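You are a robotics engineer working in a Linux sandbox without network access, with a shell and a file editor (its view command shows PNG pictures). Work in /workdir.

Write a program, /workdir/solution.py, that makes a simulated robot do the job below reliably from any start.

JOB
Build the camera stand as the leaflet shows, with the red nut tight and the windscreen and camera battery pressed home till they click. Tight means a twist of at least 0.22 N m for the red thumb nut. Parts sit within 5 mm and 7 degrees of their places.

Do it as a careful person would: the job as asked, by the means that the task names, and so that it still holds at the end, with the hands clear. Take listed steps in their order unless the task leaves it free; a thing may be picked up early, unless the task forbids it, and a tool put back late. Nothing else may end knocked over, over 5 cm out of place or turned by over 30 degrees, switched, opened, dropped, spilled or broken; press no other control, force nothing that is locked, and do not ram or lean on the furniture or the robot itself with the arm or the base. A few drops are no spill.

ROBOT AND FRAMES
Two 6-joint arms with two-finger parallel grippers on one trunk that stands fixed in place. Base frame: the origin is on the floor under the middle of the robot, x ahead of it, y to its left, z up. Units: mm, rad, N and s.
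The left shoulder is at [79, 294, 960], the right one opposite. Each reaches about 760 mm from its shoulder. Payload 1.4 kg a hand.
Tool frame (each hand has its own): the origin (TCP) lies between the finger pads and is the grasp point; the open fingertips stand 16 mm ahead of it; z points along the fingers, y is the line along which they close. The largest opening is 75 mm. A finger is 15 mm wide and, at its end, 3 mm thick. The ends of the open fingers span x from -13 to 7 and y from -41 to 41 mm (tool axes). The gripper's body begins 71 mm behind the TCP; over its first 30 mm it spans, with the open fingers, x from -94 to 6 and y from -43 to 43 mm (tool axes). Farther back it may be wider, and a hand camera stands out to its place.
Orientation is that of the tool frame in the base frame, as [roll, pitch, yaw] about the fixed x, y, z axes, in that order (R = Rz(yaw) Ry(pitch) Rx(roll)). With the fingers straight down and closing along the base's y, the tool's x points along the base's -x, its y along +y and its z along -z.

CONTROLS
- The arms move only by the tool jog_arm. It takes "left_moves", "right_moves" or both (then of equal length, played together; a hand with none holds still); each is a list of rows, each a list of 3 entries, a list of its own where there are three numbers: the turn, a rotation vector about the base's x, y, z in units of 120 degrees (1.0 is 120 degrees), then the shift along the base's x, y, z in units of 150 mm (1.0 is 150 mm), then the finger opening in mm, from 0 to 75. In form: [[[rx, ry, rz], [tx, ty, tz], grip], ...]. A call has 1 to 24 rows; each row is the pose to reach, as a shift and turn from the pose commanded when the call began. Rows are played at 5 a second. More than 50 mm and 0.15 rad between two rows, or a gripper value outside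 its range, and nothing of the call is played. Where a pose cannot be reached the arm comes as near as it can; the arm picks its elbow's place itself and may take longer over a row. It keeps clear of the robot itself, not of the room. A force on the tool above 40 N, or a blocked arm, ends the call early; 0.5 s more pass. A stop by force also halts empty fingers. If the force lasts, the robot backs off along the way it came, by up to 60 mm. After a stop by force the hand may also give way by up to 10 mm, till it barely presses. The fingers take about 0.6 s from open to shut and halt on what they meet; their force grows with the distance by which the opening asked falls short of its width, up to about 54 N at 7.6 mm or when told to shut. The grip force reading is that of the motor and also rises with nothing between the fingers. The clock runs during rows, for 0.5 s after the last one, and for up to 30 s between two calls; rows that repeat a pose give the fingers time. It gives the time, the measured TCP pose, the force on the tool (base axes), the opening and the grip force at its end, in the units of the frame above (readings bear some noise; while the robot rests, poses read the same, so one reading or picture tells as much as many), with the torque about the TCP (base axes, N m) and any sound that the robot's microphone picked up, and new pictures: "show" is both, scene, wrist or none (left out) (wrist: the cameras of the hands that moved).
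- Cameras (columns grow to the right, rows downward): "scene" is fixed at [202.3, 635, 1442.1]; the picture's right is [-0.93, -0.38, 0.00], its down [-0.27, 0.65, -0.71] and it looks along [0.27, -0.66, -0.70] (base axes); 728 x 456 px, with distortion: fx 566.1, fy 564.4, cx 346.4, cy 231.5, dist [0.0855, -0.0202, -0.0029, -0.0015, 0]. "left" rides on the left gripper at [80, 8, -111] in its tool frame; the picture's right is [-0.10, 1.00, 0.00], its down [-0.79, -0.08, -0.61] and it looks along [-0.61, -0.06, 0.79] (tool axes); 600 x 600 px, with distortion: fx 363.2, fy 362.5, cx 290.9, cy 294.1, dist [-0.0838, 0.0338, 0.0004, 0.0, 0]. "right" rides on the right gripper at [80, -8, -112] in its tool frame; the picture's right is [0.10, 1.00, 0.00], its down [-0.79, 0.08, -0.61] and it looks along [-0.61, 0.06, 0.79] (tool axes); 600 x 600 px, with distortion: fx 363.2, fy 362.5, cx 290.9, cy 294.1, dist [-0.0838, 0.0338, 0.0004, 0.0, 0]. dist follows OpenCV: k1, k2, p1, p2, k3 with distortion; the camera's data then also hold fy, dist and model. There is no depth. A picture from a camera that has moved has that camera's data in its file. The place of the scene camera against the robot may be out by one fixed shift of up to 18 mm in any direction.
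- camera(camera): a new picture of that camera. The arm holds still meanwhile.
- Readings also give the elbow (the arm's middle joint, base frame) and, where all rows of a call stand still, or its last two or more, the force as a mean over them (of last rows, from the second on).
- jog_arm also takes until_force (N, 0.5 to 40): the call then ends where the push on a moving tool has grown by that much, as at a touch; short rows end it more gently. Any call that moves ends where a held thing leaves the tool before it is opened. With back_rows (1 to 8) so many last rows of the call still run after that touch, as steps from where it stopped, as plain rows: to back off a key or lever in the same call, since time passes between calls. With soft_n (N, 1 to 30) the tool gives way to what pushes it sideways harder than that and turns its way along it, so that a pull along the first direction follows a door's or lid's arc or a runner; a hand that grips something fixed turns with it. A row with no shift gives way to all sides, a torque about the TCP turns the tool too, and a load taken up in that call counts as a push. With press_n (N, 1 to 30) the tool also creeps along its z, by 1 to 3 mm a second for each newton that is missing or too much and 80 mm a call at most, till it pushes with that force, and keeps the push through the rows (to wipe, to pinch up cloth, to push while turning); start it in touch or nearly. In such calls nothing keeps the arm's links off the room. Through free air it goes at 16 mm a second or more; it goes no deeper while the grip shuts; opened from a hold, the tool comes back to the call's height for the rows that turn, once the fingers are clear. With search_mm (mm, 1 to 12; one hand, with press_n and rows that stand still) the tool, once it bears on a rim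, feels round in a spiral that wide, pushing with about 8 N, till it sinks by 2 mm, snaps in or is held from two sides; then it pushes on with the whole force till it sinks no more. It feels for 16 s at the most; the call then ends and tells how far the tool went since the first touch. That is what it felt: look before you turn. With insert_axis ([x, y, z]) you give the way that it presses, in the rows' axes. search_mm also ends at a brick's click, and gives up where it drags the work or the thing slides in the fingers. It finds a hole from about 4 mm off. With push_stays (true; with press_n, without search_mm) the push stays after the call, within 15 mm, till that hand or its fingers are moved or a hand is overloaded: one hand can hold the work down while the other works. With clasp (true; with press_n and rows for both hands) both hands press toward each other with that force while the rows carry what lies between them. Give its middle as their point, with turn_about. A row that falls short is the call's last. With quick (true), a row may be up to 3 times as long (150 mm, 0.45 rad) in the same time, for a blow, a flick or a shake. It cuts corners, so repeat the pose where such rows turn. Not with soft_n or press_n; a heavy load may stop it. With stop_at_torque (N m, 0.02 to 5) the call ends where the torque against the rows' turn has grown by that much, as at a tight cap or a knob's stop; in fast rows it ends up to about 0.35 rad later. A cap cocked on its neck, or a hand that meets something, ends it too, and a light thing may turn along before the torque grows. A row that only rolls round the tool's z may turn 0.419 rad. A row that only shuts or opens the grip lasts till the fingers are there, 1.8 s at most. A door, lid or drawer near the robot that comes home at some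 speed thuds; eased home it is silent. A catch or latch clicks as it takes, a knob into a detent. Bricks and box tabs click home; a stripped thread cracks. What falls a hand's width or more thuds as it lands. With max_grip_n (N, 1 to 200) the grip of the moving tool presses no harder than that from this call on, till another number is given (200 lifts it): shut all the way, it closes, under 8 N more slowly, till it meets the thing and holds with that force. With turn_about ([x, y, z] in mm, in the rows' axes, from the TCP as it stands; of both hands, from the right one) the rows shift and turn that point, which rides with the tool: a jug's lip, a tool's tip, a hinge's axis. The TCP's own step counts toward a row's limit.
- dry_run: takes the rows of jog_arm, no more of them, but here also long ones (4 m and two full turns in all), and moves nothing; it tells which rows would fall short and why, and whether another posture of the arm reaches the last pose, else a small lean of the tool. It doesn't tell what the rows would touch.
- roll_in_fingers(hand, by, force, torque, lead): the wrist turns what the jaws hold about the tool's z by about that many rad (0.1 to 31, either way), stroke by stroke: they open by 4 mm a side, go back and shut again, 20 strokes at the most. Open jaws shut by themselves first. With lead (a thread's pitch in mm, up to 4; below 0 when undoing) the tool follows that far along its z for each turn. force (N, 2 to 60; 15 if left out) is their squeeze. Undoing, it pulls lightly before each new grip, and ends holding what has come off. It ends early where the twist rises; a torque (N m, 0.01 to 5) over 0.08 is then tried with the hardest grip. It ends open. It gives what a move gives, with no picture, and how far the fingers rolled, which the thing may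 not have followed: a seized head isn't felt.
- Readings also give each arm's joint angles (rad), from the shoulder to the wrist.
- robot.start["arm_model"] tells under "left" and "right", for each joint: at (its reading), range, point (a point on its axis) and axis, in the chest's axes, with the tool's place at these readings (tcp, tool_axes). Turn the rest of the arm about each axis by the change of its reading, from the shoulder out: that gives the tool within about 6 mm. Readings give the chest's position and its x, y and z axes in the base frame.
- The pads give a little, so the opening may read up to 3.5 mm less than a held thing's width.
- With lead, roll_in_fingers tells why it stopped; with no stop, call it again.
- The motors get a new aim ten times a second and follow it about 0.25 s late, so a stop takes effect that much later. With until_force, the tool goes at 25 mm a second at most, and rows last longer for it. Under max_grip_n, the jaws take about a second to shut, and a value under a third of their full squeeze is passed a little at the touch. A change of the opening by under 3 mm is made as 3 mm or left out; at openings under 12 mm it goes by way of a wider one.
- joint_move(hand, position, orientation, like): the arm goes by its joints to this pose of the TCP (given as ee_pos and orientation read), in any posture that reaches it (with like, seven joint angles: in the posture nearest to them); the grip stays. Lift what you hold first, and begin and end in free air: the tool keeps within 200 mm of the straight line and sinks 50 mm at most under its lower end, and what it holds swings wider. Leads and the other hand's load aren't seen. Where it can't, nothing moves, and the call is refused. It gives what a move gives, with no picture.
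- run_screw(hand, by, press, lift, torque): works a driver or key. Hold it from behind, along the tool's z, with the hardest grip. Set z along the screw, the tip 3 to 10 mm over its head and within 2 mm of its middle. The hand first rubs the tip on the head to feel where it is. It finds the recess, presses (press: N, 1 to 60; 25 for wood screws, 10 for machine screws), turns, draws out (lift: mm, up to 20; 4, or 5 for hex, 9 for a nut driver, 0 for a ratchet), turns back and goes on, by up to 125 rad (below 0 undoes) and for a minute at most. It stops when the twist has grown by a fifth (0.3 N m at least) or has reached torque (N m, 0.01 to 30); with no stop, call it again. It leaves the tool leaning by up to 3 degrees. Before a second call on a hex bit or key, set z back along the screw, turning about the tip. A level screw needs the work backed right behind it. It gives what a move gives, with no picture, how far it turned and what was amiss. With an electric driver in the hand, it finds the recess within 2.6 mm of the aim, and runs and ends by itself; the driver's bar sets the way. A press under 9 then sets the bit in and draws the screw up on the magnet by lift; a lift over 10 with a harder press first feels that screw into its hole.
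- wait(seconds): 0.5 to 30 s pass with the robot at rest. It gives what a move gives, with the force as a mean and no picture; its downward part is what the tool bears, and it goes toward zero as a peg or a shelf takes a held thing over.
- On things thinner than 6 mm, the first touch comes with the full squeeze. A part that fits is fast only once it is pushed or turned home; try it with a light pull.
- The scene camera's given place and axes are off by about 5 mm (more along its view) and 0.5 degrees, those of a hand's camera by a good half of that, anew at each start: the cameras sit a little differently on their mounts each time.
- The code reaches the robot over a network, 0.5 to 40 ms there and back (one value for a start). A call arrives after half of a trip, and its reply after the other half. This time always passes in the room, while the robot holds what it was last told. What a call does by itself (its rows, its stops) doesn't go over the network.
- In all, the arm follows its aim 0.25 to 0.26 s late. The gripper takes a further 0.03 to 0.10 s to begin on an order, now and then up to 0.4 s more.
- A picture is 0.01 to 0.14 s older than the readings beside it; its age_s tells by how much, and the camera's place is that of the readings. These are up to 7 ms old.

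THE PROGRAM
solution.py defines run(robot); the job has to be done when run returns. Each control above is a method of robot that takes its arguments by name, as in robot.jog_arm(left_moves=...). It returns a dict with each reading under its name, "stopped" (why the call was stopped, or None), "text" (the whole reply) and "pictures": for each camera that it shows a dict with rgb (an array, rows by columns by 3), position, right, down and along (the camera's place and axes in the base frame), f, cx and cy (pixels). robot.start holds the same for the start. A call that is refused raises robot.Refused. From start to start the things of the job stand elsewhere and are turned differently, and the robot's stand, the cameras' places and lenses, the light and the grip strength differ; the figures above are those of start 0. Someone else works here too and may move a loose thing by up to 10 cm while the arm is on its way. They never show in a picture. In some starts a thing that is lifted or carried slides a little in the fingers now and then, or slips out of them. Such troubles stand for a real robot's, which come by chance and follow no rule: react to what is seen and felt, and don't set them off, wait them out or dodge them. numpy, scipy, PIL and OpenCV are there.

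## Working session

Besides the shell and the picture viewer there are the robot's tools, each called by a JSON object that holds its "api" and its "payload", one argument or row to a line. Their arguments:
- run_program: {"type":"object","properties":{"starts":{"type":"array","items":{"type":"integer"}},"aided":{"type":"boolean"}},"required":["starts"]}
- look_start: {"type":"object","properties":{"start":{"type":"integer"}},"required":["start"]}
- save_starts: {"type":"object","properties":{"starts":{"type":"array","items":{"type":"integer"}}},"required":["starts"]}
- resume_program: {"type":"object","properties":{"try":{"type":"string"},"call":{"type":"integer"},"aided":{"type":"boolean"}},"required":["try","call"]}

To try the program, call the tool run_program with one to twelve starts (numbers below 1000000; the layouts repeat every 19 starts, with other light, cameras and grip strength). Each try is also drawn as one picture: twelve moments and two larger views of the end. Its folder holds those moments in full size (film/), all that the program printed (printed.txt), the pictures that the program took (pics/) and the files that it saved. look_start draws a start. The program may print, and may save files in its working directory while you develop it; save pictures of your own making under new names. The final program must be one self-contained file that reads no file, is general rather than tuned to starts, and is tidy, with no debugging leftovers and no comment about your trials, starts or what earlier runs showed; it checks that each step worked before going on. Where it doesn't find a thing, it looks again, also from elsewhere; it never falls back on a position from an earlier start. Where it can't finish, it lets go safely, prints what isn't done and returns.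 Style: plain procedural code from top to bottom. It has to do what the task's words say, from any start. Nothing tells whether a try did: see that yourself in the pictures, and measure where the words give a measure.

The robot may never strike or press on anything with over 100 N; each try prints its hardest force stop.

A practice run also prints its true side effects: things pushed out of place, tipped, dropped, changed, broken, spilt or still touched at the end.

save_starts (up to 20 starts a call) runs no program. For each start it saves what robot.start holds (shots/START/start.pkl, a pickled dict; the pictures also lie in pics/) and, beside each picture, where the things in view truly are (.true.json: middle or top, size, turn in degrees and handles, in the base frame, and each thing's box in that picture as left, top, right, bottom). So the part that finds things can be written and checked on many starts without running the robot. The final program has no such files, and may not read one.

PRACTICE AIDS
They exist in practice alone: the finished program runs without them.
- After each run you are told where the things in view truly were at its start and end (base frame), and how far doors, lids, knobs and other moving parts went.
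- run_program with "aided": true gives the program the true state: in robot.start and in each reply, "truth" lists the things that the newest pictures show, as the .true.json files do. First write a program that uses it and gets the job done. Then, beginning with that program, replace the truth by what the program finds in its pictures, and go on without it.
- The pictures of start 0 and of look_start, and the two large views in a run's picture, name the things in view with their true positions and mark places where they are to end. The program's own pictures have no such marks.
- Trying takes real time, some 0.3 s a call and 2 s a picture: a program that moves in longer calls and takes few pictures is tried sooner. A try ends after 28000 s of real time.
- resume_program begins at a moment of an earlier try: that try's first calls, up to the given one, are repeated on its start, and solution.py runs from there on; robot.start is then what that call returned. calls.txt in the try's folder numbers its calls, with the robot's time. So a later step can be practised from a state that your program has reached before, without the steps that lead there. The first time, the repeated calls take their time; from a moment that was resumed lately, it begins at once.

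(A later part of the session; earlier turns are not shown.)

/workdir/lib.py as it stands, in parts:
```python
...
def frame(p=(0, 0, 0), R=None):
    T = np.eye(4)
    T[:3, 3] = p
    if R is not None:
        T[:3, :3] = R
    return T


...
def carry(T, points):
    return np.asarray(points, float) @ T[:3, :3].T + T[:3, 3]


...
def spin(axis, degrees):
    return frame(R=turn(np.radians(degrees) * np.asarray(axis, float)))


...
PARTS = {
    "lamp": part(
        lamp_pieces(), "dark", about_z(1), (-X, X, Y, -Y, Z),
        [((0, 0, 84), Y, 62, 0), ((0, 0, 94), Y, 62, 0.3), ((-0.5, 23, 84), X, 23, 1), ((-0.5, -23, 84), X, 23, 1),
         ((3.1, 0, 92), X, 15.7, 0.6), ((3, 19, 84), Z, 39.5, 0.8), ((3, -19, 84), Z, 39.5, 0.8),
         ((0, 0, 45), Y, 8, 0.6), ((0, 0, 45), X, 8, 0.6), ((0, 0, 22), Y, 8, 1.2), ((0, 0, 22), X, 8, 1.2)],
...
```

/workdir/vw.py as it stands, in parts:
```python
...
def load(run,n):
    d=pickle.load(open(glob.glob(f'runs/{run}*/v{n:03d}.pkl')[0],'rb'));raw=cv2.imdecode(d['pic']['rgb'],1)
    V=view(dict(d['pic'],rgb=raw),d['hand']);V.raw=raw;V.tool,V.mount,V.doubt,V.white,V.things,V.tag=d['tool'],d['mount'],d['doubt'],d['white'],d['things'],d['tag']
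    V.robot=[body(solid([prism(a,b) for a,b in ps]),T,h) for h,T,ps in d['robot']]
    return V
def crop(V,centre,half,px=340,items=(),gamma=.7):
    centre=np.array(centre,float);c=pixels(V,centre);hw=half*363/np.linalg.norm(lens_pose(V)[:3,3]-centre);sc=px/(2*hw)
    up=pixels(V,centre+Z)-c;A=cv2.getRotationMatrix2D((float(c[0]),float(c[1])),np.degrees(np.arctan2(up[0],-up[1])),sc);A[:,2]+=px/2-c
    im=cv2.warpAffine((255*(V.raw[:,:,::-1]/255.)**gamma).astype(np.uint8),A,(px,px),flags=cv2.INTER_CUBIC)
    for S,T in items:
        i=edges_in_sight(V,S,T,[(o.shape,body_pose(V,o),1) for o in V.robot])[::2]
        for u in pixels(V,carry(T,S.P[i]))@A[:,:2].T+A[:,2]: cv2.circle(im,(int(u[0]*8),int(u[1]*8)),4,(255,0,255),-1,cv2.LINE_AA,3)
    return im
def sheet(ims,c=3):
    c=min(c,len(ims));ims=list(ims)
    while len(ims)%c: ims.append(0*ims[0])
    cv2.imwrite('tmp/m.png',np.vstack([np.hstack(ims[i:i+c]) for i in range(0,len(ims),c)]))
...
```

```bash
cd /workdir && for p in arm lamp camera nut battery; do echo -n "$p: "; grep -hE "make_sure $p \[[0-9]" runs/04[67]*/log.txt runs/037*/log.txt runs/035*/log.txt | sed -E 's/.*make_sure \w+ \[([^]]*)\].*calls ([0-9]+) changed (\w).*/\1 c\2\3/' | awk -F'[, ]+' '{ if (NF>2 && ($1-$2)/$1<0.2) printf "%s/%s%s ", $1,$2,$NF; else n++} END {print "  others",n}'; done; python - <<'E'
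from vw import *
S=PARTS['arm'];F=frame(14.6*Z)@spin(X,180);ims=[]
for n in (2,3,73,85):
    V=load('047_start132',n);T=V.things['arm'][2];ims.append(crop(V,carry(T,S.middle),68,300))
for n in (2,3,73,85):
    V=load('047_start132',n);T=V.things['arm'][2];ims.append(crop(V,carry(T,S.middle),68,300,[(S,T)]))
sheet(ims,4)
E
```

```text
arm: 1749/1447c0F 1997/1817c0F 1901/1684c0F 2746/2320c0F 3069/2737c0F 2364/2086c0F 1386/1111c0F 2406/2057c0F 1553/1431c0F 1774/1582c0F 2682/2176c0F 1769/1542c0F 2219/1936c0F 2623/2203c0F 2908/2474c0F 2051/1858c0F 2381/2026c0F 2881/2334c0F 955/905c0F 1678/1410c0F 1818/1626c0F 2269/1938c0F 2569/2184c0F 2896/2404c0F 2731/2474c0F 2331/1969c0F 2398/2279c0F 1595/1434c0F 1780/1568c0F 2456/2055c0F 1991/1686c0F 1846/1653c0F 2075/1687c0F 2422/2087c0F 2718/2500c0F 2382/2160c0F 2193/1868c0F 2134/1767c0F 2801/2420c0F 2837/2361c0F 2367/2096c0F 2301/1904c0F 1370/1139c0F 1361/1113c0F 1182/1099c0F 1316/1066c0F 1733/1442c0F 1762/1588c0F 1856/1660c0F 2439/2003c0F 2960/2396c0F   others 
lamp: 946/788c0F 1928/1690c0F 885/805c0F 1516/1257c0F 709/600c0F 1124/903c0F 728/684c2F 2292/1948c0F 957/880c0F 1062/959c0F 2000/1779c0F 1028/901c0F 1012/922c0F 1604/1331c0F 2203/1764c0F 1953/1813c0F 1633/1395c0F 2354/1966c0F 2022/1743c0F 1048/967c0F 1762/1568c0F 1002/858c0F   others 66
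camera: 1291/1271c2T 366/293c0F 1520/1412c0F 351/283c0F 1091/955c0F 445/386c0F 1801/1521c0F 453/388c0F 1195/1072c0F 464/392c0F 1169/1075c0F 460/388c0F 1005/997c3F 408/336c0F 1883/1577c0F 353/284c0F 1591/1459c0F 364/298c0F 1332/1236c0F 362/290c0F 1091/1075c3F 400/322c0F 568/509c0F 460/390c0F 1365/1147c0F 376/303c0F 974/859c0F 739/608c0F 460/392c0F 651/651c3F 809/732c0F 405/334c0F 432/359c0F 344/319c4F 1376/1343c2T 671/591c0F 1453/1323c0F 369/301c0F 1006/884c0F 470/401c0F 1743/1475c0F 452/380c0F 1045/888c0F 430/357c0F 1312/1153c0F 415/341c0F 1021/896c0F 453/383c0F 1015/1013c3T 450/384c0F 367/299c0F 2290/1956c0F 1329/1153c0F 1022/998c3F 413/341c0F 551/542c3F 470/394c0F 1038/866c0F 397/322c0F 680/546c0F 759/641c0F 450/377c0F 611/595c3F 443/371c0F 1079/880c0F 418/350c0F 541/481c0F 772/696c0F 528/512c3F 849/720c0F 1009/839c0F 1290/1261c2T 685/685c6F 1307/1184c0F 886/756c0F 1989/1720c0F 1103/948c0F   others 11
nut: 508/424c0F 441/378c0F 478/406c0F 464/408c0F 948/798c0F 896/729c0F 360/304c0F 781/651c0F 548/460c0F 620/500c0F 498/425c0F 600/517c0F 482/400c0F 471/424c0F 525/464c0F 926/744c0F 776/668c0F 678/546c0F 864/703c0F 820/665c0F 955/784c0F 486/449c4F 426/374c0F 469/381c0F   others 24
battery: 171/152c4F 186/158c3F 179/157c4F 180/158c6F   others 52
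```

View /workdir/tmp/m.png

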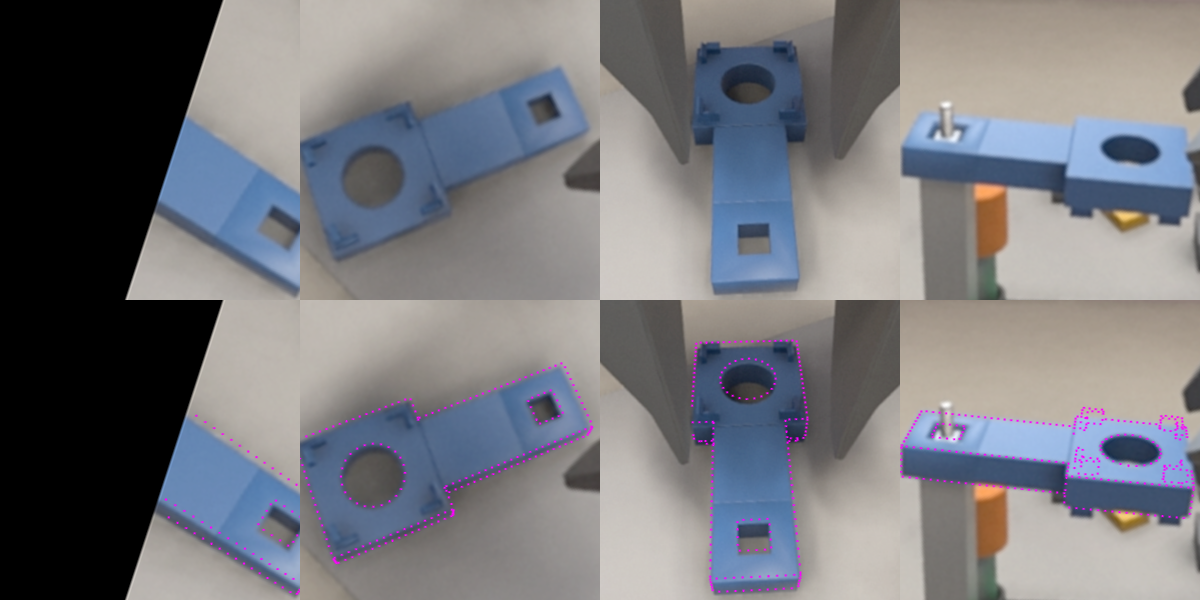

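```bash
cd /workdir && wc -l src/*.py && cat src/b_models.py
```

```text
   235 src/a_geometry.py
   200 src/b_models.py
    58 src/c_arm.py
   152 src/d_vision.py
   105 src/e_hands.py
   228 src/f_motion.py
   166 src/g_looking.py
   322 src/h_finding.py
   293 src/i_grasps.py
   252 src/j_handling.py
   265 src/k_fitting.py
   116 src/z_run.py
  2392 total


# ---------------------------------------------------------------- the gripper

def finger(side):
    """A finger of the shut gripper: its tip, its middle and its root."""
    cuts = [rect(x0, x1, side * y0, side * y1, z) for z, x0, x1, y0, y1 in (
        (15.7, -6.3, 5.6, 0.2, 2.9), (-11.6, -29.1, 6.1, 0.6, 7.5), (-50.3, -48.6, 6.4, 4.4, 23.2))]
    return [prism(cuts[1], cuts[0]), prism(cuts[2], cuts[1]), box(-94, 7, side * 2, side * 28, -71, -52)]


def moved(pieces, T):
    return [prism(carry(T, p["low"]), carry(T, p["high"])) for p in pieces]


def limb(a, b, radius):
    z = unit(b - a)
    x = unit(np.cross(z, [0.3, 0.5, 0.8]))
    return moved([drum(radius, -radius / 2, np.linalg.norm(b - a) + radius / 2, sides=8)],
                 frame(a, np.c_[x, np.cross(z, x), z]))[0]


FINGERS = {side: finger(side) for side in (1, -1)}
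PALM = [box(-94, 7, -48, 48, -104, -62), drum(42, -166, -104, (-44, 0), 10), box(0, 75, -14, 14, -140, -120),
        *moved([block(17, 24, -27, 3)], frame((80, 0, -111)) @ spin(Y, -37.7))]
FINGER_SKIN = {side: np.vstack([skin(f[:1], 5), skin(f[1:2], 10), skin(f[2:], 20)]) for side, f in FINGERS.items()}
PALM_SKIN = skin(PALM, 22)
WIDEST = 75.0


@cache
def gripper(opening, bare=False):
    """The gripper; bare, it is as much of it as its own camera can see."""
    return solid(PALM[:1 if bare else None] + [
        p for side, f in FINGERS.items() for p in moved(f, frame(side * opening / 2 * Y))])


OUTERMOST = gripper(0).corners


def gripper_skin(opening):
    return np.vstack([PALM_SKIN] + [points + side * opening / 2 * Y for side, points in FINGER_SKIN.items()])


# ---------------------------------------------------------------- the kit and what stands round it

def painted(piece, colour, step=1.5):
    return dict(piece, colour=colour, step=step)


def socket(half, bore, z0, z1, at):
    return [painted(block(half, half, z0, z1, at), "dark"),
            mouth(square(bore + 2, bore + 2, z1, at), square(bore, bore, z1 - 2, at))]


PLATE_TOP, TABLE_TOP = 7.0, -5.0
LAMP_SOCKET, POST_SOCKET, MIC_SOCKET = (62.3, 76.1), (62.3, 0), (62.3, -76.2)
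BOARD, PLATE, GREEN = (-160, 180, -310, 310), (-85, 85, -105, 105), (-78.2, 34.7, -92.4, 92.4)
KIT = shape([
    painted(mark(rect(*GREEN, PLATE_TOP), Z), "green", 3),
    painted(box(*BOARD, TABLE_TOP, 0), None, 8),
    painted(box(*PLATE, 0, PLATE_TOP), "dark", 4),
    *socket(8.8, 4.2, PLATE_TOP, 33.3, LAMP_SOCKET),
    *socket(16.8, 10.3, PLATE_TOP, 43.3, POST_SOCKET),
    painted(drum(12.95, PLATE_TOP, 33.4, MIC_SOCKET), "dark"),
    mouth(ring(10.2, 20, 33.4, MIC_SOCKET), ring(8.1, 20, 31.3, MIC_SOCKET)),
    painted(block(17.8, 17.8, 0, 25.5, (105, 175)), "dark", 2.5),
    painted(block(11.9, 11.9, 0, 25.6, (105, -180)), "dark", 2.5),
    painted(drum(13.9, 0, 25, (120, -270)), "dark", 2.5),
    painted(block(7.9, 31.9, 0, 15.8, (30, -255)), "dark", 2.5),
    painted(block(19, 19, 0, 22.6, (-90, -165)), "dark", 2.5),
    painted(block(9.5, 16.5, 0, 10, (-90, -250)), "dark", 2.5)])
FIXTURES = [solid([p]) for p in KIT.pieces[3:] if "planes" in p]
LEAFLET = solid([prism(rect(193, 420, -260, 260, TABLE_TOP), rect(385, 420, -260, 260, 268))])
TRAY_AREA = (185, 400, 225, 530)
TRAY = solid([box(*TRAY_AREA, TABLE_TOP, 45)])


def within(area, points, grow=0.0):
    x, y = points[..., 0], points[..., 1]
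    return (x > area[0] - grow) & (x < area[1] + grow) & (y > area[2] - grow) & (y < area[3] + grow)


def level_grid(area, step, height):
    return np.stack(np.meshgrid(np.arange(area[0], area[1], step), np.arange(area[2], area[3], step), float(height)),
                    -1)[:, :, 0]


def ground(points, grow=0.0):
    """Height of the plate, the board or the table under the points."""
    return np.where(within(PLATE, points, grow), PLATE_TOP, np.where(within(BOARD, points, grow), 0, TABLE_TOP))


# ---------------------------------------------------------------- the parts, each as it stands in the stand

def lamp_pieces():
    head = [box(-4.7, 11, -30.8, 30.8, 64.5, 103.7), box(-12, -4.7, -30.8, 30.8, 64.5, 67)]
    for s in (1, -1):
        head += [box(-12, -4.7, s * 27.7, s * 30.8, 67, 104), box(-12, -8.8, s * 24, s * 27.7, 67, 104)]
    return [painted(p, "dark") for p in head] + [
        painted(block(4, 4, 0, 64.5), "silver"), painted(mark(upright(-4.7, 26.5, 68.7, 101), -X), "light")]


def arm_pieces():
    pieces = [box(-54, 16, -16, 16, 0, 14.6), block(26, 26, 0, 14.6, (-80, 0))]
    for a, b in ((1, 1), (1, -1), (-1, 1), (-1, -1)):
        pieces += [box(-80 + a * 20.7, -80 + a * 23.2, b * 13.5, b * 23.2, 14.6, 20.8),
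                   box(-80 + a * 13.5, -80 + a * 20.7, b * 20.7, b * 23.2, 14.6, 20.8)]
    holes = [mark(outline, normal) for z, normal in ((14.6, Z), (0, -Z))
             for outline in (square(6.1, 6.1, z), ring(13.4, 24, z, (-80, 0)))]
    return [painted(p, "blue") for p in pieces] + holes


def part(pieces, colour, turns, rests, grips, **more):
    """A part looks the same after each of its turns, and can lie with any of its rests' sides down.

    A grip is a point between the fingertips, the axis along which they close, the width there and a cost.
    """
    S = shape(pieces)
    S.colour, S.turns, S.grips, S.skin = colour, turns, grips, skin(pieces, 4)
    S.rests = [lying(S, down) for down in rests]
    core = solid([p for p in pieces if p.get("colour") == colour])
    S.core, sides = core.middle, np.ptp(core.corners, axis=0)
    S.twins = [frame(S.core, R) @ frame(-S.core) for R in Rotation.create_group("O").as_matrix()
               if np.abs(np.abs(R @ sides) / sides - 1).max() < 0.15]
    vars(S).update(round=len(turns) > 8, firm=len(rests), holder=None, telltale=-X, squeeze=200, give=0, slack=0,
                   rim=more["depth"], push=8, clicks=False, hollow=False, facings=1, patch="light", play=(3.5, 5.5))
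    vars(S).update(more)
    return S


def lying(S, down):
    """The pose of a part that lies with this side down and its middle over the origin."""
    down = unit(np.asarray(down, float))
    T = frame(R=Rotation.align_vectors([-Z], [down])[0].as_matrix())
    return frame(-carry(T, S.middle) * [1, 1, 0] - carry(T, S.corners)[:, 2].min() * Z) @ T


def about_z(count):
    return [spin(Z, 360 * k / count) for k in range(count)]


def flat_turns(height):
    over = frame(height * Z) @ spin(X, 180)
    return about_z(2) + [T @ over for T in about_z(2)]


PARTS = {
    "lamp": part(
        lamp_pieces(), "dark", about_z(1), (-X, X, Y, -Y, Z),
        [((0, 0, 84), Y, 62, 0), ((0, 0, 94), Y, 62, 0.3), ((-0.5, 23, 84), X, 23, 1), ((-0.5, -23, 84), X, 23, 1),
         ((3.1, 0, 92), X, 15.7, 0.6), ((3, 19, 84), Z, 39.5, 0.8), ((3, -19, 84), Z, 39.5, 0.8),
         ((0, 0, 45), Y, 8, 0.6), ((0, 0, 45), X, 8, 0.6), ((0, 0, 22), Y, 8, 1.2), ((0, 0, 22), X, 8, 1.2)],
        holder=(105, -180, 0, 26), base="kit", seat=frame((*LAMP_SOCKET, PLATE_TOP)), depth=26.3, facings=2),
    "diffuser": part(
        [painted(block(1.5, 27.5, 0, 51), "white")], "white", flat_turns(51),
        [X, Y, Z] + [X + slope * axis for slope in (0.4, 1, 3) for axis in (Y, Z)],
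        [((0, y, z), X, 3, 0.3 + abs(y) / 60) for y in (-17, 0, 17) for z in (42, 9)]
        + [((0, 0, z), Y, 55, 0.5) for z in (44, 25.5, 7)] + [((0, y, 25.5), Z, 51, 0.7) for y in (-18, 0, 18)],
        holder=(30, -255, 0, 16), base="lamp", seat=frame((-8.2, 0, 67)), depth=37, slack=12, squeeze=20, firm=0,
        play=(4, 8)),
    "microphone": part(
        [painted(drum(8, 0, 88), "silver"), painted(band(8, 73, 88), "dark"),
         painted(prism(ring(8, 20, 88), ring(6, 20, 90)), "silver")], "silver", about_z(24), (X, -Z),
        [((0, 0, z), Y, 16, cost) for z, cost in ((58, 0), (74, 0.3), (35, 0.3), (14, 0.8))],
        holder=(120, -270, 0, 25), base="kit", seat=frame((*MIC_SOCKET, PLATE_TOP)), depth=26.4, patch="dark", firm=1),
    "windscreen": part(
        [painted(drum(15, 0, 38, sides=24), "orange")], "orange", about_z(24), (X, -Z, Z),
        [((0, 0, 22), Y, 30, 0), ((0, 0, 30), Y, 30, 0.5), ((0, 0, 9), Y, 30, 0.8), ((-5, 0, 19), Z, 38, 1.2)],
        base="microphone", seat=frame((0, 0, 65)), depth=23, slack=2, squeeze=8, give=6, telltale=Z, clicks=True,
        hollow=True),
    "post": part(
        [painted(block(10, 10, 0, 160.3), "silver"), painted(block(6, 6, 160.3, 173), "silver"),
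         painted(drum(2.85, 173, 188, sides=12), "silver")], "silver", about_z(4), (X, -Z),
        [((0, 0, z), Y, 20, cost) for z, cost in ((95, 0), (120, 0.2), (145, 0.5), (70, 0.2), (35, 0.8))],
        holder=(105, 175, 0, 26), base="kit", seat=frame((*POST_SOCKET, PLATE_TOP)), depth=36.3, firm=1),
    "arm": part(
        arm_pieces(), "blue", about_z(1), (-Z, Z, (-0.1, 1, 0), (-0.1, -1, 0)),
        [((x, 0, 9), Y, 32, cost) for x, cost in ((-15, 0), (-33, 0.2), (3, 0.3))]
        + [((-80, 0, 9), Y, 52, 1.2), ((-25, 0, 7.3), Z, 14.6, 1)],
        base="post", seat=frame((0, 0, 160.3)), depth=28, rim=12.7, play=(7.5, 8)),
    "nut": part(
        [painted(drum(16.6, 8, 22), "red"), painted(drum(8.8, 0, 8, sides=16), "dark")],
        "red", about_z(24), (-Z, Z, X),
        [((0, 0, 15), X, 33, 0), ((0, 0, 13), Z, 22, 1)],
        base="post", seat=frame((0, 0, 174.8)), depth=13.2, slack=5.5, play=(8.5, 8)),
    "camera": part(
        [painted(block(20, 20, 22, 58), "dark"), painted(drum(12, 0, 22), "dark"),
         mouth(square(7.4, 14.4, 58), square(5.9, 12.9, 56.5)),
         painted(mark(upright(-20, 16.3, 30.5, 54.2), -X), "light")],
        "dark", about_z(1), (-Z, Z, X, -X, Y, -Y),
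        [((0, 0, 40), Y, 40, 0), ((0, 0, 40), X, 40, 0.1), ((0, 0, 48), Y, 40, 0.4), ((0, 0, 48), X, 40, 0.5),
         ((0, 0, 10), Y, 24, 1), ((0, 0, 10), X, 24, 1)],
        holder=(-90, -165, 2, 23), base="arm", seat=frame((-80, 0, -7.2)), depth=22, facings=4),
    "battery": part(
        [painted(block(5.5, 12.5, 0, 33), "yellow")], "yellow", flat_turns(33), (X, Y, Z),
        [((x, 0, z), Y, 25, 0.2 * abs(x) / 4 + (z > 25) * 0.3) for x in (-4, 0, 4) for z in (22, 27)]
        + [((4, 0, 16.5), Z, 33, 0.6), ((0, 0, 24), X, 11, 0.2)],
        holder=(-90, -250, 0, 10), base="camera", seat=frame((0, 0, 39)), depth=19, slack=2, push=28, clicks=True),
}
```

```bash
cd /workdir && cat src/h_finding.py
```

```text
# ---------------------------------------------------------------- finding the parts

WORK_AREA = (-200, 225, -480, 480)
LOOKOUTS = ((130, -100), (130, 130), (-110, 0), (-110, 200), (-120, -200), (40, 300), (40, -300), (-100, 380),
            (-100, -380), (170, -330))
LOW_THINGS = solid([box(-330, 330, -450, 450, 0, 70)])
HUES = {"red": (-6, 20), "orange": (-53, 15), "yellow": (-78, 13), "blue": (138, 25)}
PAST_THE_EDGE = box(-600, -186, -900, 900, -60, TABLE_TOP)
PLAIN = {"silver": 75, "white": 151}  # These are told from what lies round them, within so many pixels.
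RESTING, HINTED = (3, 3, 2, 5, 5, 8), (1.5, 1.5, 2, 2, 2, 3)


def colour_map(V, colour):
    """From 1 where the picture has this colour to -1 where it has not."""
    if colour not in V.maps:
        r, g, b = np.log((V.rgb + 4) / (V.white + 4).astype(np.float32)).transpose(2, 0, 1)
        strength, light = np.hypot(r - g, b - g), np.maximum(np.maximum(r, g), b)
        if colour in HUES:
            hue, width = HUES[colour]
            off_hue = np.abs(np.degrees(np.arctan2(b - g, r - g)) - hue)
            value = np.minimum((strength - 0.33) / 0.1, (width - off_hue) / 6)
        elif colour == "dark":
            value = np.minimum((-0.45 - light) / 0.15, np.where(covers_green(V), 1, (0.3 - strength) / 0.08))
        elif colour == "light":
            value = np.maximum((light + 0.6) / 0.12, (strength - 0.17) / 0.06)
        else:
            plate = region(V, KIT.pieces[2]) > 0
            usual = cv2.medianBlur(np.clip(80 * light * ~plate + 160, 0, 255).astype(np.uint8), PLAIN[colour])
            odd = light - (usual - 160.0) / 80
            odd = np.maximum(np.abs(odd) if colour == "silver" else odd,
                             cv2.medianBlur(np.uint8(100 * np.minimum(strength, 2)), 75) / 300)
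            value = np.minimum((np.where(plate, (light + 0.95) / 3, odd) - 0.1) / 0.06, (0.25 - strength) / 0.08)
            value = np.where(covers_green(V), 1, value)
        V.maps[colour] = np.clip(value, -1, 1).astype(np.float32)
    return V.maps[colour]


def outline(V, piece, pose):
    """The outline of a convex piece in the picture, or None."""
    corners = np.vstack([piece["low"], piece["high"]]) if "low" in piece else piece["edges"][:, 0]
    points = carry(inv(lens_pose(V)) @ pose, corners)
    points = points[points[:, 2] > 20]
    return cv2.convexHull(np.round(project(V, points)).astype(np.int32)) if len(points) > 2 else None


def region(V, piece):
    """1 where the picture shows a large fixed piece, else 0."""
    edge = np.concatenate([np.linspace(a, b, 12) for a, b in piece["edges"][:, :2]])
    image, polygon = np.zeros(V.rgb.shape[:2], np.float32), outline(V, dict(edges=edge[:, None]), np.eye(4))
    return image if polygon is None else cv2.fillConvexPoly(image, polygon, 1)


def covers_green(V):
    """Where something hides the plate's green patch, even if it has a green sheen from it."""
    inside = cv2.erode(region(V, KIT.pieces[0]), np.ones((5, 5))) > 0
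    green = cv2.GaussianBlur(np.log((V.rgb[..., 1] + 4) / (V.rgb[..., 0] + 4)), (0, 0), 1)
    return inside & (green < 0.85 * np.median(np.r_[green[inside & (green > 0.5)], 0.8]))


def unexplained(V, colour, others):
    """1 where the picture may show a part of this colour, 0 where something known stands."""
    mask = np.ones(V.rgb.shape[:2], np.float32)
    if colour not in HUES:
        plate = region(V, KIT.pieces[2])
        mask = (1 - region(V, PAST_THE_EDGE)) * (1 - region(V, LEAFLET.pieces[0])) * (1 - plate)
        mask = np.maximum(mask, cv2.erode(plate, np.ones((3, 3))) if colour in PLAIN else region(V, KIT.pieces[0]))
    known = [(p, np.eye(4)) for p in KIT.pieces[3:]]
    for piece, pose in known + [(p, body_pose(V, b)) for b in V.robot + others for p in b.shape.pieces]:
        polygon = outline(V, piece, pose) if "planes" in piece else None
        if polygon is not None:
            cv2.fillConvexPoly(mask, polygon, 0)
    return cv2.erode(mask, np.ones((5, 5)))


def figure(V, S, pose):
    """The part as the view would show it: 1 for its colour, 2 for its patch; and where that cut-out lies."""
    eye = carry(inv(pose), lens_pose(V)[:3, 3])
    polygons = [(outline(V, p, pose), 1 if "planes" in p else 2) for p in S.pieces if p.get("colour") == S.colour
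                or p.get("colour") == S.patch and (unit(eye - p["edges"][:, 0]) * p["edges"][:, 2]).sum(1).max() > 0.15]
    if any(polygon is None for polygon, _ in polygons):
        return None, None
    x, y, width, height = cv2.boundingRect(np.vstack([polygon for polygon, _ in polygons]))
    if max(width, height) > 900:
        return None, None
    drawing = np.zeros((height, width), np.uint8)
    for polygon, value in polygons:
        cv2.fillConvexPoly(drawing, polygon - (x, y), value)
    return drawing, np.array([x, y])


def cut_out(image, corner, shape_):
    return cv2.warpAffine(image, np.c_[np.eye(2), -corner], shape_[::-1], flags=cv2.INTER_NEAREST)


def colour_match(V, S, pose, mask):
    """For the part's body and its patch, the area (mm2) of the right colour less the rest; and the whole area."""
    drawing, corner = figure(V, S, pose)
    if drawing is None:
        return 0.0, 0.0, 0.0
    weight = cut_out(mask, corner, drawing.shape) * (np.linalg.norm(
        carry(pose, S.middle) - lens_pose(V)[:3, 3]) / V.lens[0, 0]) ** 2
    return *((cut_out(colour_map(V, colour), corner, drawing.shape) * weight)[drawing == value].sum()
             for value, colour in ((1, S.colour), (2, S.patch))), weight[drawing > 0].sum()


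def seeds(S, views, masks):
    """The places with most of the part's colour, each after the view that shows it best and its mask."""
    grid = level_grid(WORK_AREA, 5, carry(S.rests[0], S.core)[2])
    flat = grid.reshape(-1, 3)
    images = [(colour_map(V, S.colour) + 0.7 + 2 * covers_green(V) * (S.colour not in HUES)) * mask
              for V, mask in zip(views, masks)]
    maps = [(sample(cv2.GaussianBlur(image, (0, 0), 9), pixels(V, flat))
             * in_sight(V, flat, [])).reshape(grid.shape[:2]) for V, image in zip(views, images)]
    total = np.sum(maps, 0) * ~within(TRAY_AREA, grid, -10) * np.where(grid[..., 0] > BOARD[1], 0.6, 1)
    for _ in range(5):
        k = np.unravel_index(total.argmax(), total.shape)
        if total[k] < 0.25:
            return
        total[np.linalg.norm(grid - grid[k], axis=2) < 45] = 0
        best = np.argmax([m[k] / np.linalg.norm(lens_pose(V)[:3, 3] - grid[k]) ** 0.3 for m, V in zip(maps, views)])
        yield views[best], masks[best], grid[k]


def guesses(S, V, mask, seed):
    """For each side that the part can lie on, the ways in which its outline best covers its colour near a seed."""
    evidence, level, spot, kept = colour_map(V, S.colour) * mask, float(ground(seed)), pixels(V, seed), []
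    patch = np.maximum(evidence, colour_map(V, S.patch) * mask * 0.5)
    for rest in S.rests:
        found = []
        for yaw in range(0, 360, 10):
            pose = spin(Z, yaw) @ rest
            core = carry(pose, S.core)
            drawing, corner = figure(V, S, frame(on_level(V, spot, level + core[2])[0] - core) @ pose)
            if drawing is None:
                continue
            pad = max(drawing.shape) * 2 // 3
            window = np.add(drawing.shape, 2 * pad).tolist()
            stencils = ((np.float32(drawing == 1), evidence), (np.float32(drawing == 2), patch))
            match = sum(cv2.matchTemplate(cut_out(image, corner - pad, window), stencil, cv2.TM_CCORR)
                        for stencil, image in stencils if stencil.any())
            _, score, _, shift = cv2.minMaxLoc(match)
            there = on_level(V, spot + shift - pad, level + core[2])[0]
            found.append((score, frame(there - core + (ground(there) - level) * Z) @ pose))
        best = []
        for score, pose in sorted(found, key=lambda f: -f[0]):
            if len(best) < 4 and all(differ(S, pose, T, 15, 35) for _, T in best):
                best.append((score, pose))
        kept += best
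    return [pose for score, pose in kept if score > 0.4 * max(score for score, _ in kept)]


def nearest_turn(S, pose, aim):
    """Of the poses in which the part looks as in this one, the one turned most like aim."""
    best = max((pose @ T for T in S.turns), key=lambda T: np.trace(T[:3, :3].T @ aim[:3, :3]))
    if S.round:
        D = best[:3, :3].T @ aim[:3, :3]
        best = best @ spin(Z, np.degrees(np.arctan2(D[1, 0] - D[0, 1], D[0, 0] + D[1, 1])))
    return best


def offset(S, pose, aim):
    """How many mm and degrees a part is from where it should be."""
    pose = nearest_turn(S, pose, aim)
    return np.linalg.norm(carry(pose, S.middle) - carry(aim, S.middle)), size(apart(pose, aim))[1]


def twins(S, pose):
    """The other poses in which the part's coloured body fills the same room."""
    found = [pose]
    for T in S.twins:
        if all(differ(S, pose @ T, other, 6, 25) for other in found) and carry(pose @ T, S.corners)[:, 2].min() > -15:
            found.append(pose @ T)
    return found[1:]


def jostled(S, pose, seed):
    """Some poses near to this one."""
    core = frame(carry(pose, S.core))
    steps = np.random.default_rng(seed).normal(size=(6, 6)) * [4, 4, 4, 0.1 + 0.08 * seed, 0.1 + 0.08 * seed, 0.2]
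    return [nudge(core, step) @ inv(core) @ pose for step in steps]


def differ(S, A, B, mm, degrees):
    shift, angle = offset(S, A, B)
    return shift > mm or angle > degrees


def grounded(S, pose):
    """The pose, raised if need be till no corner lies under the ground."""
    corners = carry(pose, S.corners)
    return raised(pose, np.clip((ground(corners, -3) - corners[:, 2]).max(), 0, 4))


def is_borne(S, pose, others):
    """Whether a part could stay at this pose: it rests on something and cuts into nothing but a hole's walls."""
    points = carry(pose, S.skin)
    gaps = np.min([distance(F, points) for F in FIXTURES]
                  + [distance(b.shape, carry(inv(b.pose), points)) for b in others], 0)
    cuts = (points[:, 2] - ground(points, -3)).min() < -3 or gaps.min() < -3 and abs(pose[2, 2]) < 0.95
    feet = points[np.minimum(gaps, points[:, 2] - ground(points, 3)) < 3, :2].astype(np.float32)
    return not cuts and len(feet) > 0 and cv2.pointPolygonTest(cv2.convexHull(feet), carry(pose, S.core)[:2], True) > -6


def hollow_match(V, S, pose, others):
    """For a part that is open at the bottom only: from 1 if the end in view fits that to -1 if it does not."""
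    facing = unit(carry(inv(pose), lens_pose(V)[:3, 3]) - S.middle)[2]
    end = np.vstack([ring(radius, 24, 2 * S.middle[2] * (facing > 0)) for radius in range(1, 11)])
    blockers = [(b.shape, body_pose(V, b), 1) for b in [*V.robot, *others, body(KIT, np.eye(4))]]
    clear = in_sight(V, carry(pose, end), blockers)
    if abs(facing) < 0.45 or clear.mean() < 0.7:
        return 0
    light = np.log(sample(V.rgb, pixels(V, carry(pose, end[clear])))[:, 0] + 4)
    slope = np.c_[end[clear, :2], np.ones(len(light))]
    uneven = np.std(light - slope @ np.linalg.lstsq(slope, light, rcond=None)[0])
    return -np.sign(facing) * np.clip(2 * np.log(uneven / 0.105 + 1e-3), -1, 1)


def rate(S, pose, views, masks, others, spread=RESTING):
    """Fits a guess to the views that show it and tells how well it agrees with them."""
    used = [k for k, V in enumerate(views) if in_sight(V, carry(pose, S.skin[::20]), [
        (b.shape, body_pose(V, b), 0) for b in V.robot]).mean() > 0.3]
    b = body(S, pose, spread=spread)
    b.score, b.share, b.match, b.patch, b.area, b.seen, b.borne = -np.inf, 0, 0, 0, 0, 0, False
    if used:
        settle([copy(views[k]) for k in used], [b], (4, 3, 3, 2, 1.5, 1, 1), [body(KIT, np.eye(4)), *others])
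        match, b.patch, b.area = np.sum([colour_match(views[k], S, b.pose, masks[k]) for k in used], 0)
        usual_poses = [np.eye(4)] + [S.rests[0] @ T for T in S.turns]
        usual = any(np.abs(T[2, :3] - b.pose[2, :3]).max() < 0.5 for T in usual_poses)
        b.match, b.pose = (match + b.patch) / max(b.area, 1), grounded(S, b.pose)
        b.borne = is_borne(S, b.pose, others)
        b.score = (b.met - 0.38 * b.seen + match / (40 if S.colour in PLAIN else 12) + b.patch / 12
                   + (10 + 0.02 * b.seen) * (int(usual) + 2 * int(b.borne)))
    return b


def plausible(b):
    if distance(LEAFLET, carry(b.pose, b.shape.middle)[None])[0] < -3:
        return False
    if b.shape.colour in PLAIN:
        return (b.patch >= 0 and (b.area > 300 or b.spread == HINTED)
                and (b.seen > 50 and b.share > 0.68 if b.borne else b.seen > 150 and b.share > 0.85))
    return b.seen > 30 and any(b.share > share and b.match > match
                               for share, match in ((0.55, 0.25), (0.72, -0.3), (0.88, -0.6)))


def search(job, name, views, hints, first_new=0):
    """The ways in which all the views allow the part to lie, at the hints or in the new views; the best first."""
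    S, others = PARTS[name], things_as_seen(job, [], (name,))
    masks = [unexplained(V, S.colour, others) for V in views]

    def rated(poses, spread=RESTING):
        return sorted((rate(S, pose, views, masks, others, spread) for pose in poses), key=lambda b: -b.score)

    def improved(b):
        for again in range(3):
            if b.share > 0.4 and (b.share < 0.75 or not b.borne):
                b = max(b, *rated(jostled(S, b.pose, again)), key=lambda b: b.score)
        return b

    found = rated(hints, HINTED)
    found += map(improved, found[:1])
    for seed in seeds(S, views[first_new:], masks[first_new:]):
        if any(plausible(b) and b.share > 0.72 and b.borne for b in found):
            break
        first = rated(guesses(S, *seed))
        for b in map(improved, first[:3]):
            found += [b, *rated(twins(S, b.pose))]
        found += first[3:]
    found = sorted(filter(plausible, found), key=lambda b: -b.score)
    return [b for k, b in enumerate(found) if all(differ(S, b.pose, o.pose, 6, 25) for o in found[:k])]


def holder_poses(S):
    return [frame(S.holder[:3]) @ T for T in about_z(4 if len(S.turns) == 1 else 1)] if S.holder else []


def adopt(job, name, found):
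    """Enters a part at its likeliest pose, along with the rival poses."""
    S, best = PARTS[name], found[0]
    job.things[name] = body(S, best.pose)
    job.things[name].rivals = ([(0, best.pose @ T) for T in flat_turns(2 * S.middle[2])[::2]] if S.hollow else
                               [(b.score, b.pose) for b in found])


def hunt(job, name, views=()):
    """Looks for a part where it was last seen and then all over the table, and makes sure from a second side."""
    if name in job.things:
        forget(job, name)
    S, views, hints, spots = PARTS[name], list(views), holder_poses(PARTS[name]), [np.r_[spot, 50] for spot in LOOKOUTS]
    if name in job.lost:
        last = carry(job.lost[name], S.middle)
        hints += [job.lost[name], raised(job.lost[name], ground(last) - carry(job.lost[name], S.corners)[:, 2].min())]
        spots = [np.r_[last[:2], min(last[2], 50)], *sorted(spots, key=lambda spot: np.linalg.norm(spot - last))]
        if is_due(job, name) and np.linalg.norm((last - carry(seat_of(job, name), S.middle))[:2]) < 40:
            hints += [raised(seat_of(job, name), height) @ spin(axis, lean) for height in np.arange(0, S.rim + 4, 5)
                      for axis, lean in ((X, 0), (X, 8), (X, -8), (Y, 8), (Y, -8))]
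            spots.insert(0, carry(seat_of(job, name), S.middle))
    for spot in spots:
        job.things["unknown"] = body(LOW_THINGS, np.eye(4))
        try:
            views.append(look_at(job, square(20, 20, spot[2], spot), (300, 350, 400, 250),
                                 from_above if spot[2] <= 50 else aslant))
            found = search(job, name, views, hints, -1)
            for _ in range(2):
                if not found:
                    break
                adopt(job, name, found)
                core = carry(found[0].pose, S.core)
                sight = unit(lens_pose(views[-1])[:3, 3] - core)
                views.append(look_at(job, carry(found[0].pose, S.skin[::40]), (250, 300, 350),
                                     lambda back: aslant(back) + 3 * np.abs(back @ sight - 0.75), (name,)))
                found = search(job, name, views, [b.pose for b in found[:3]] + hints, -2)
                if found and np.linalg.norm(carry(found[0].pose, S.core) - core) < 30:
                    return adopt(job, name, found)
        except Trouble as trouble:
            print(f"while looking for the {name}: {trouble}")
        finally:
            del job.things["unknown"]
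        job.things.pop(name, None)
    raise Trouble(f"the {name} is not to be found")
```

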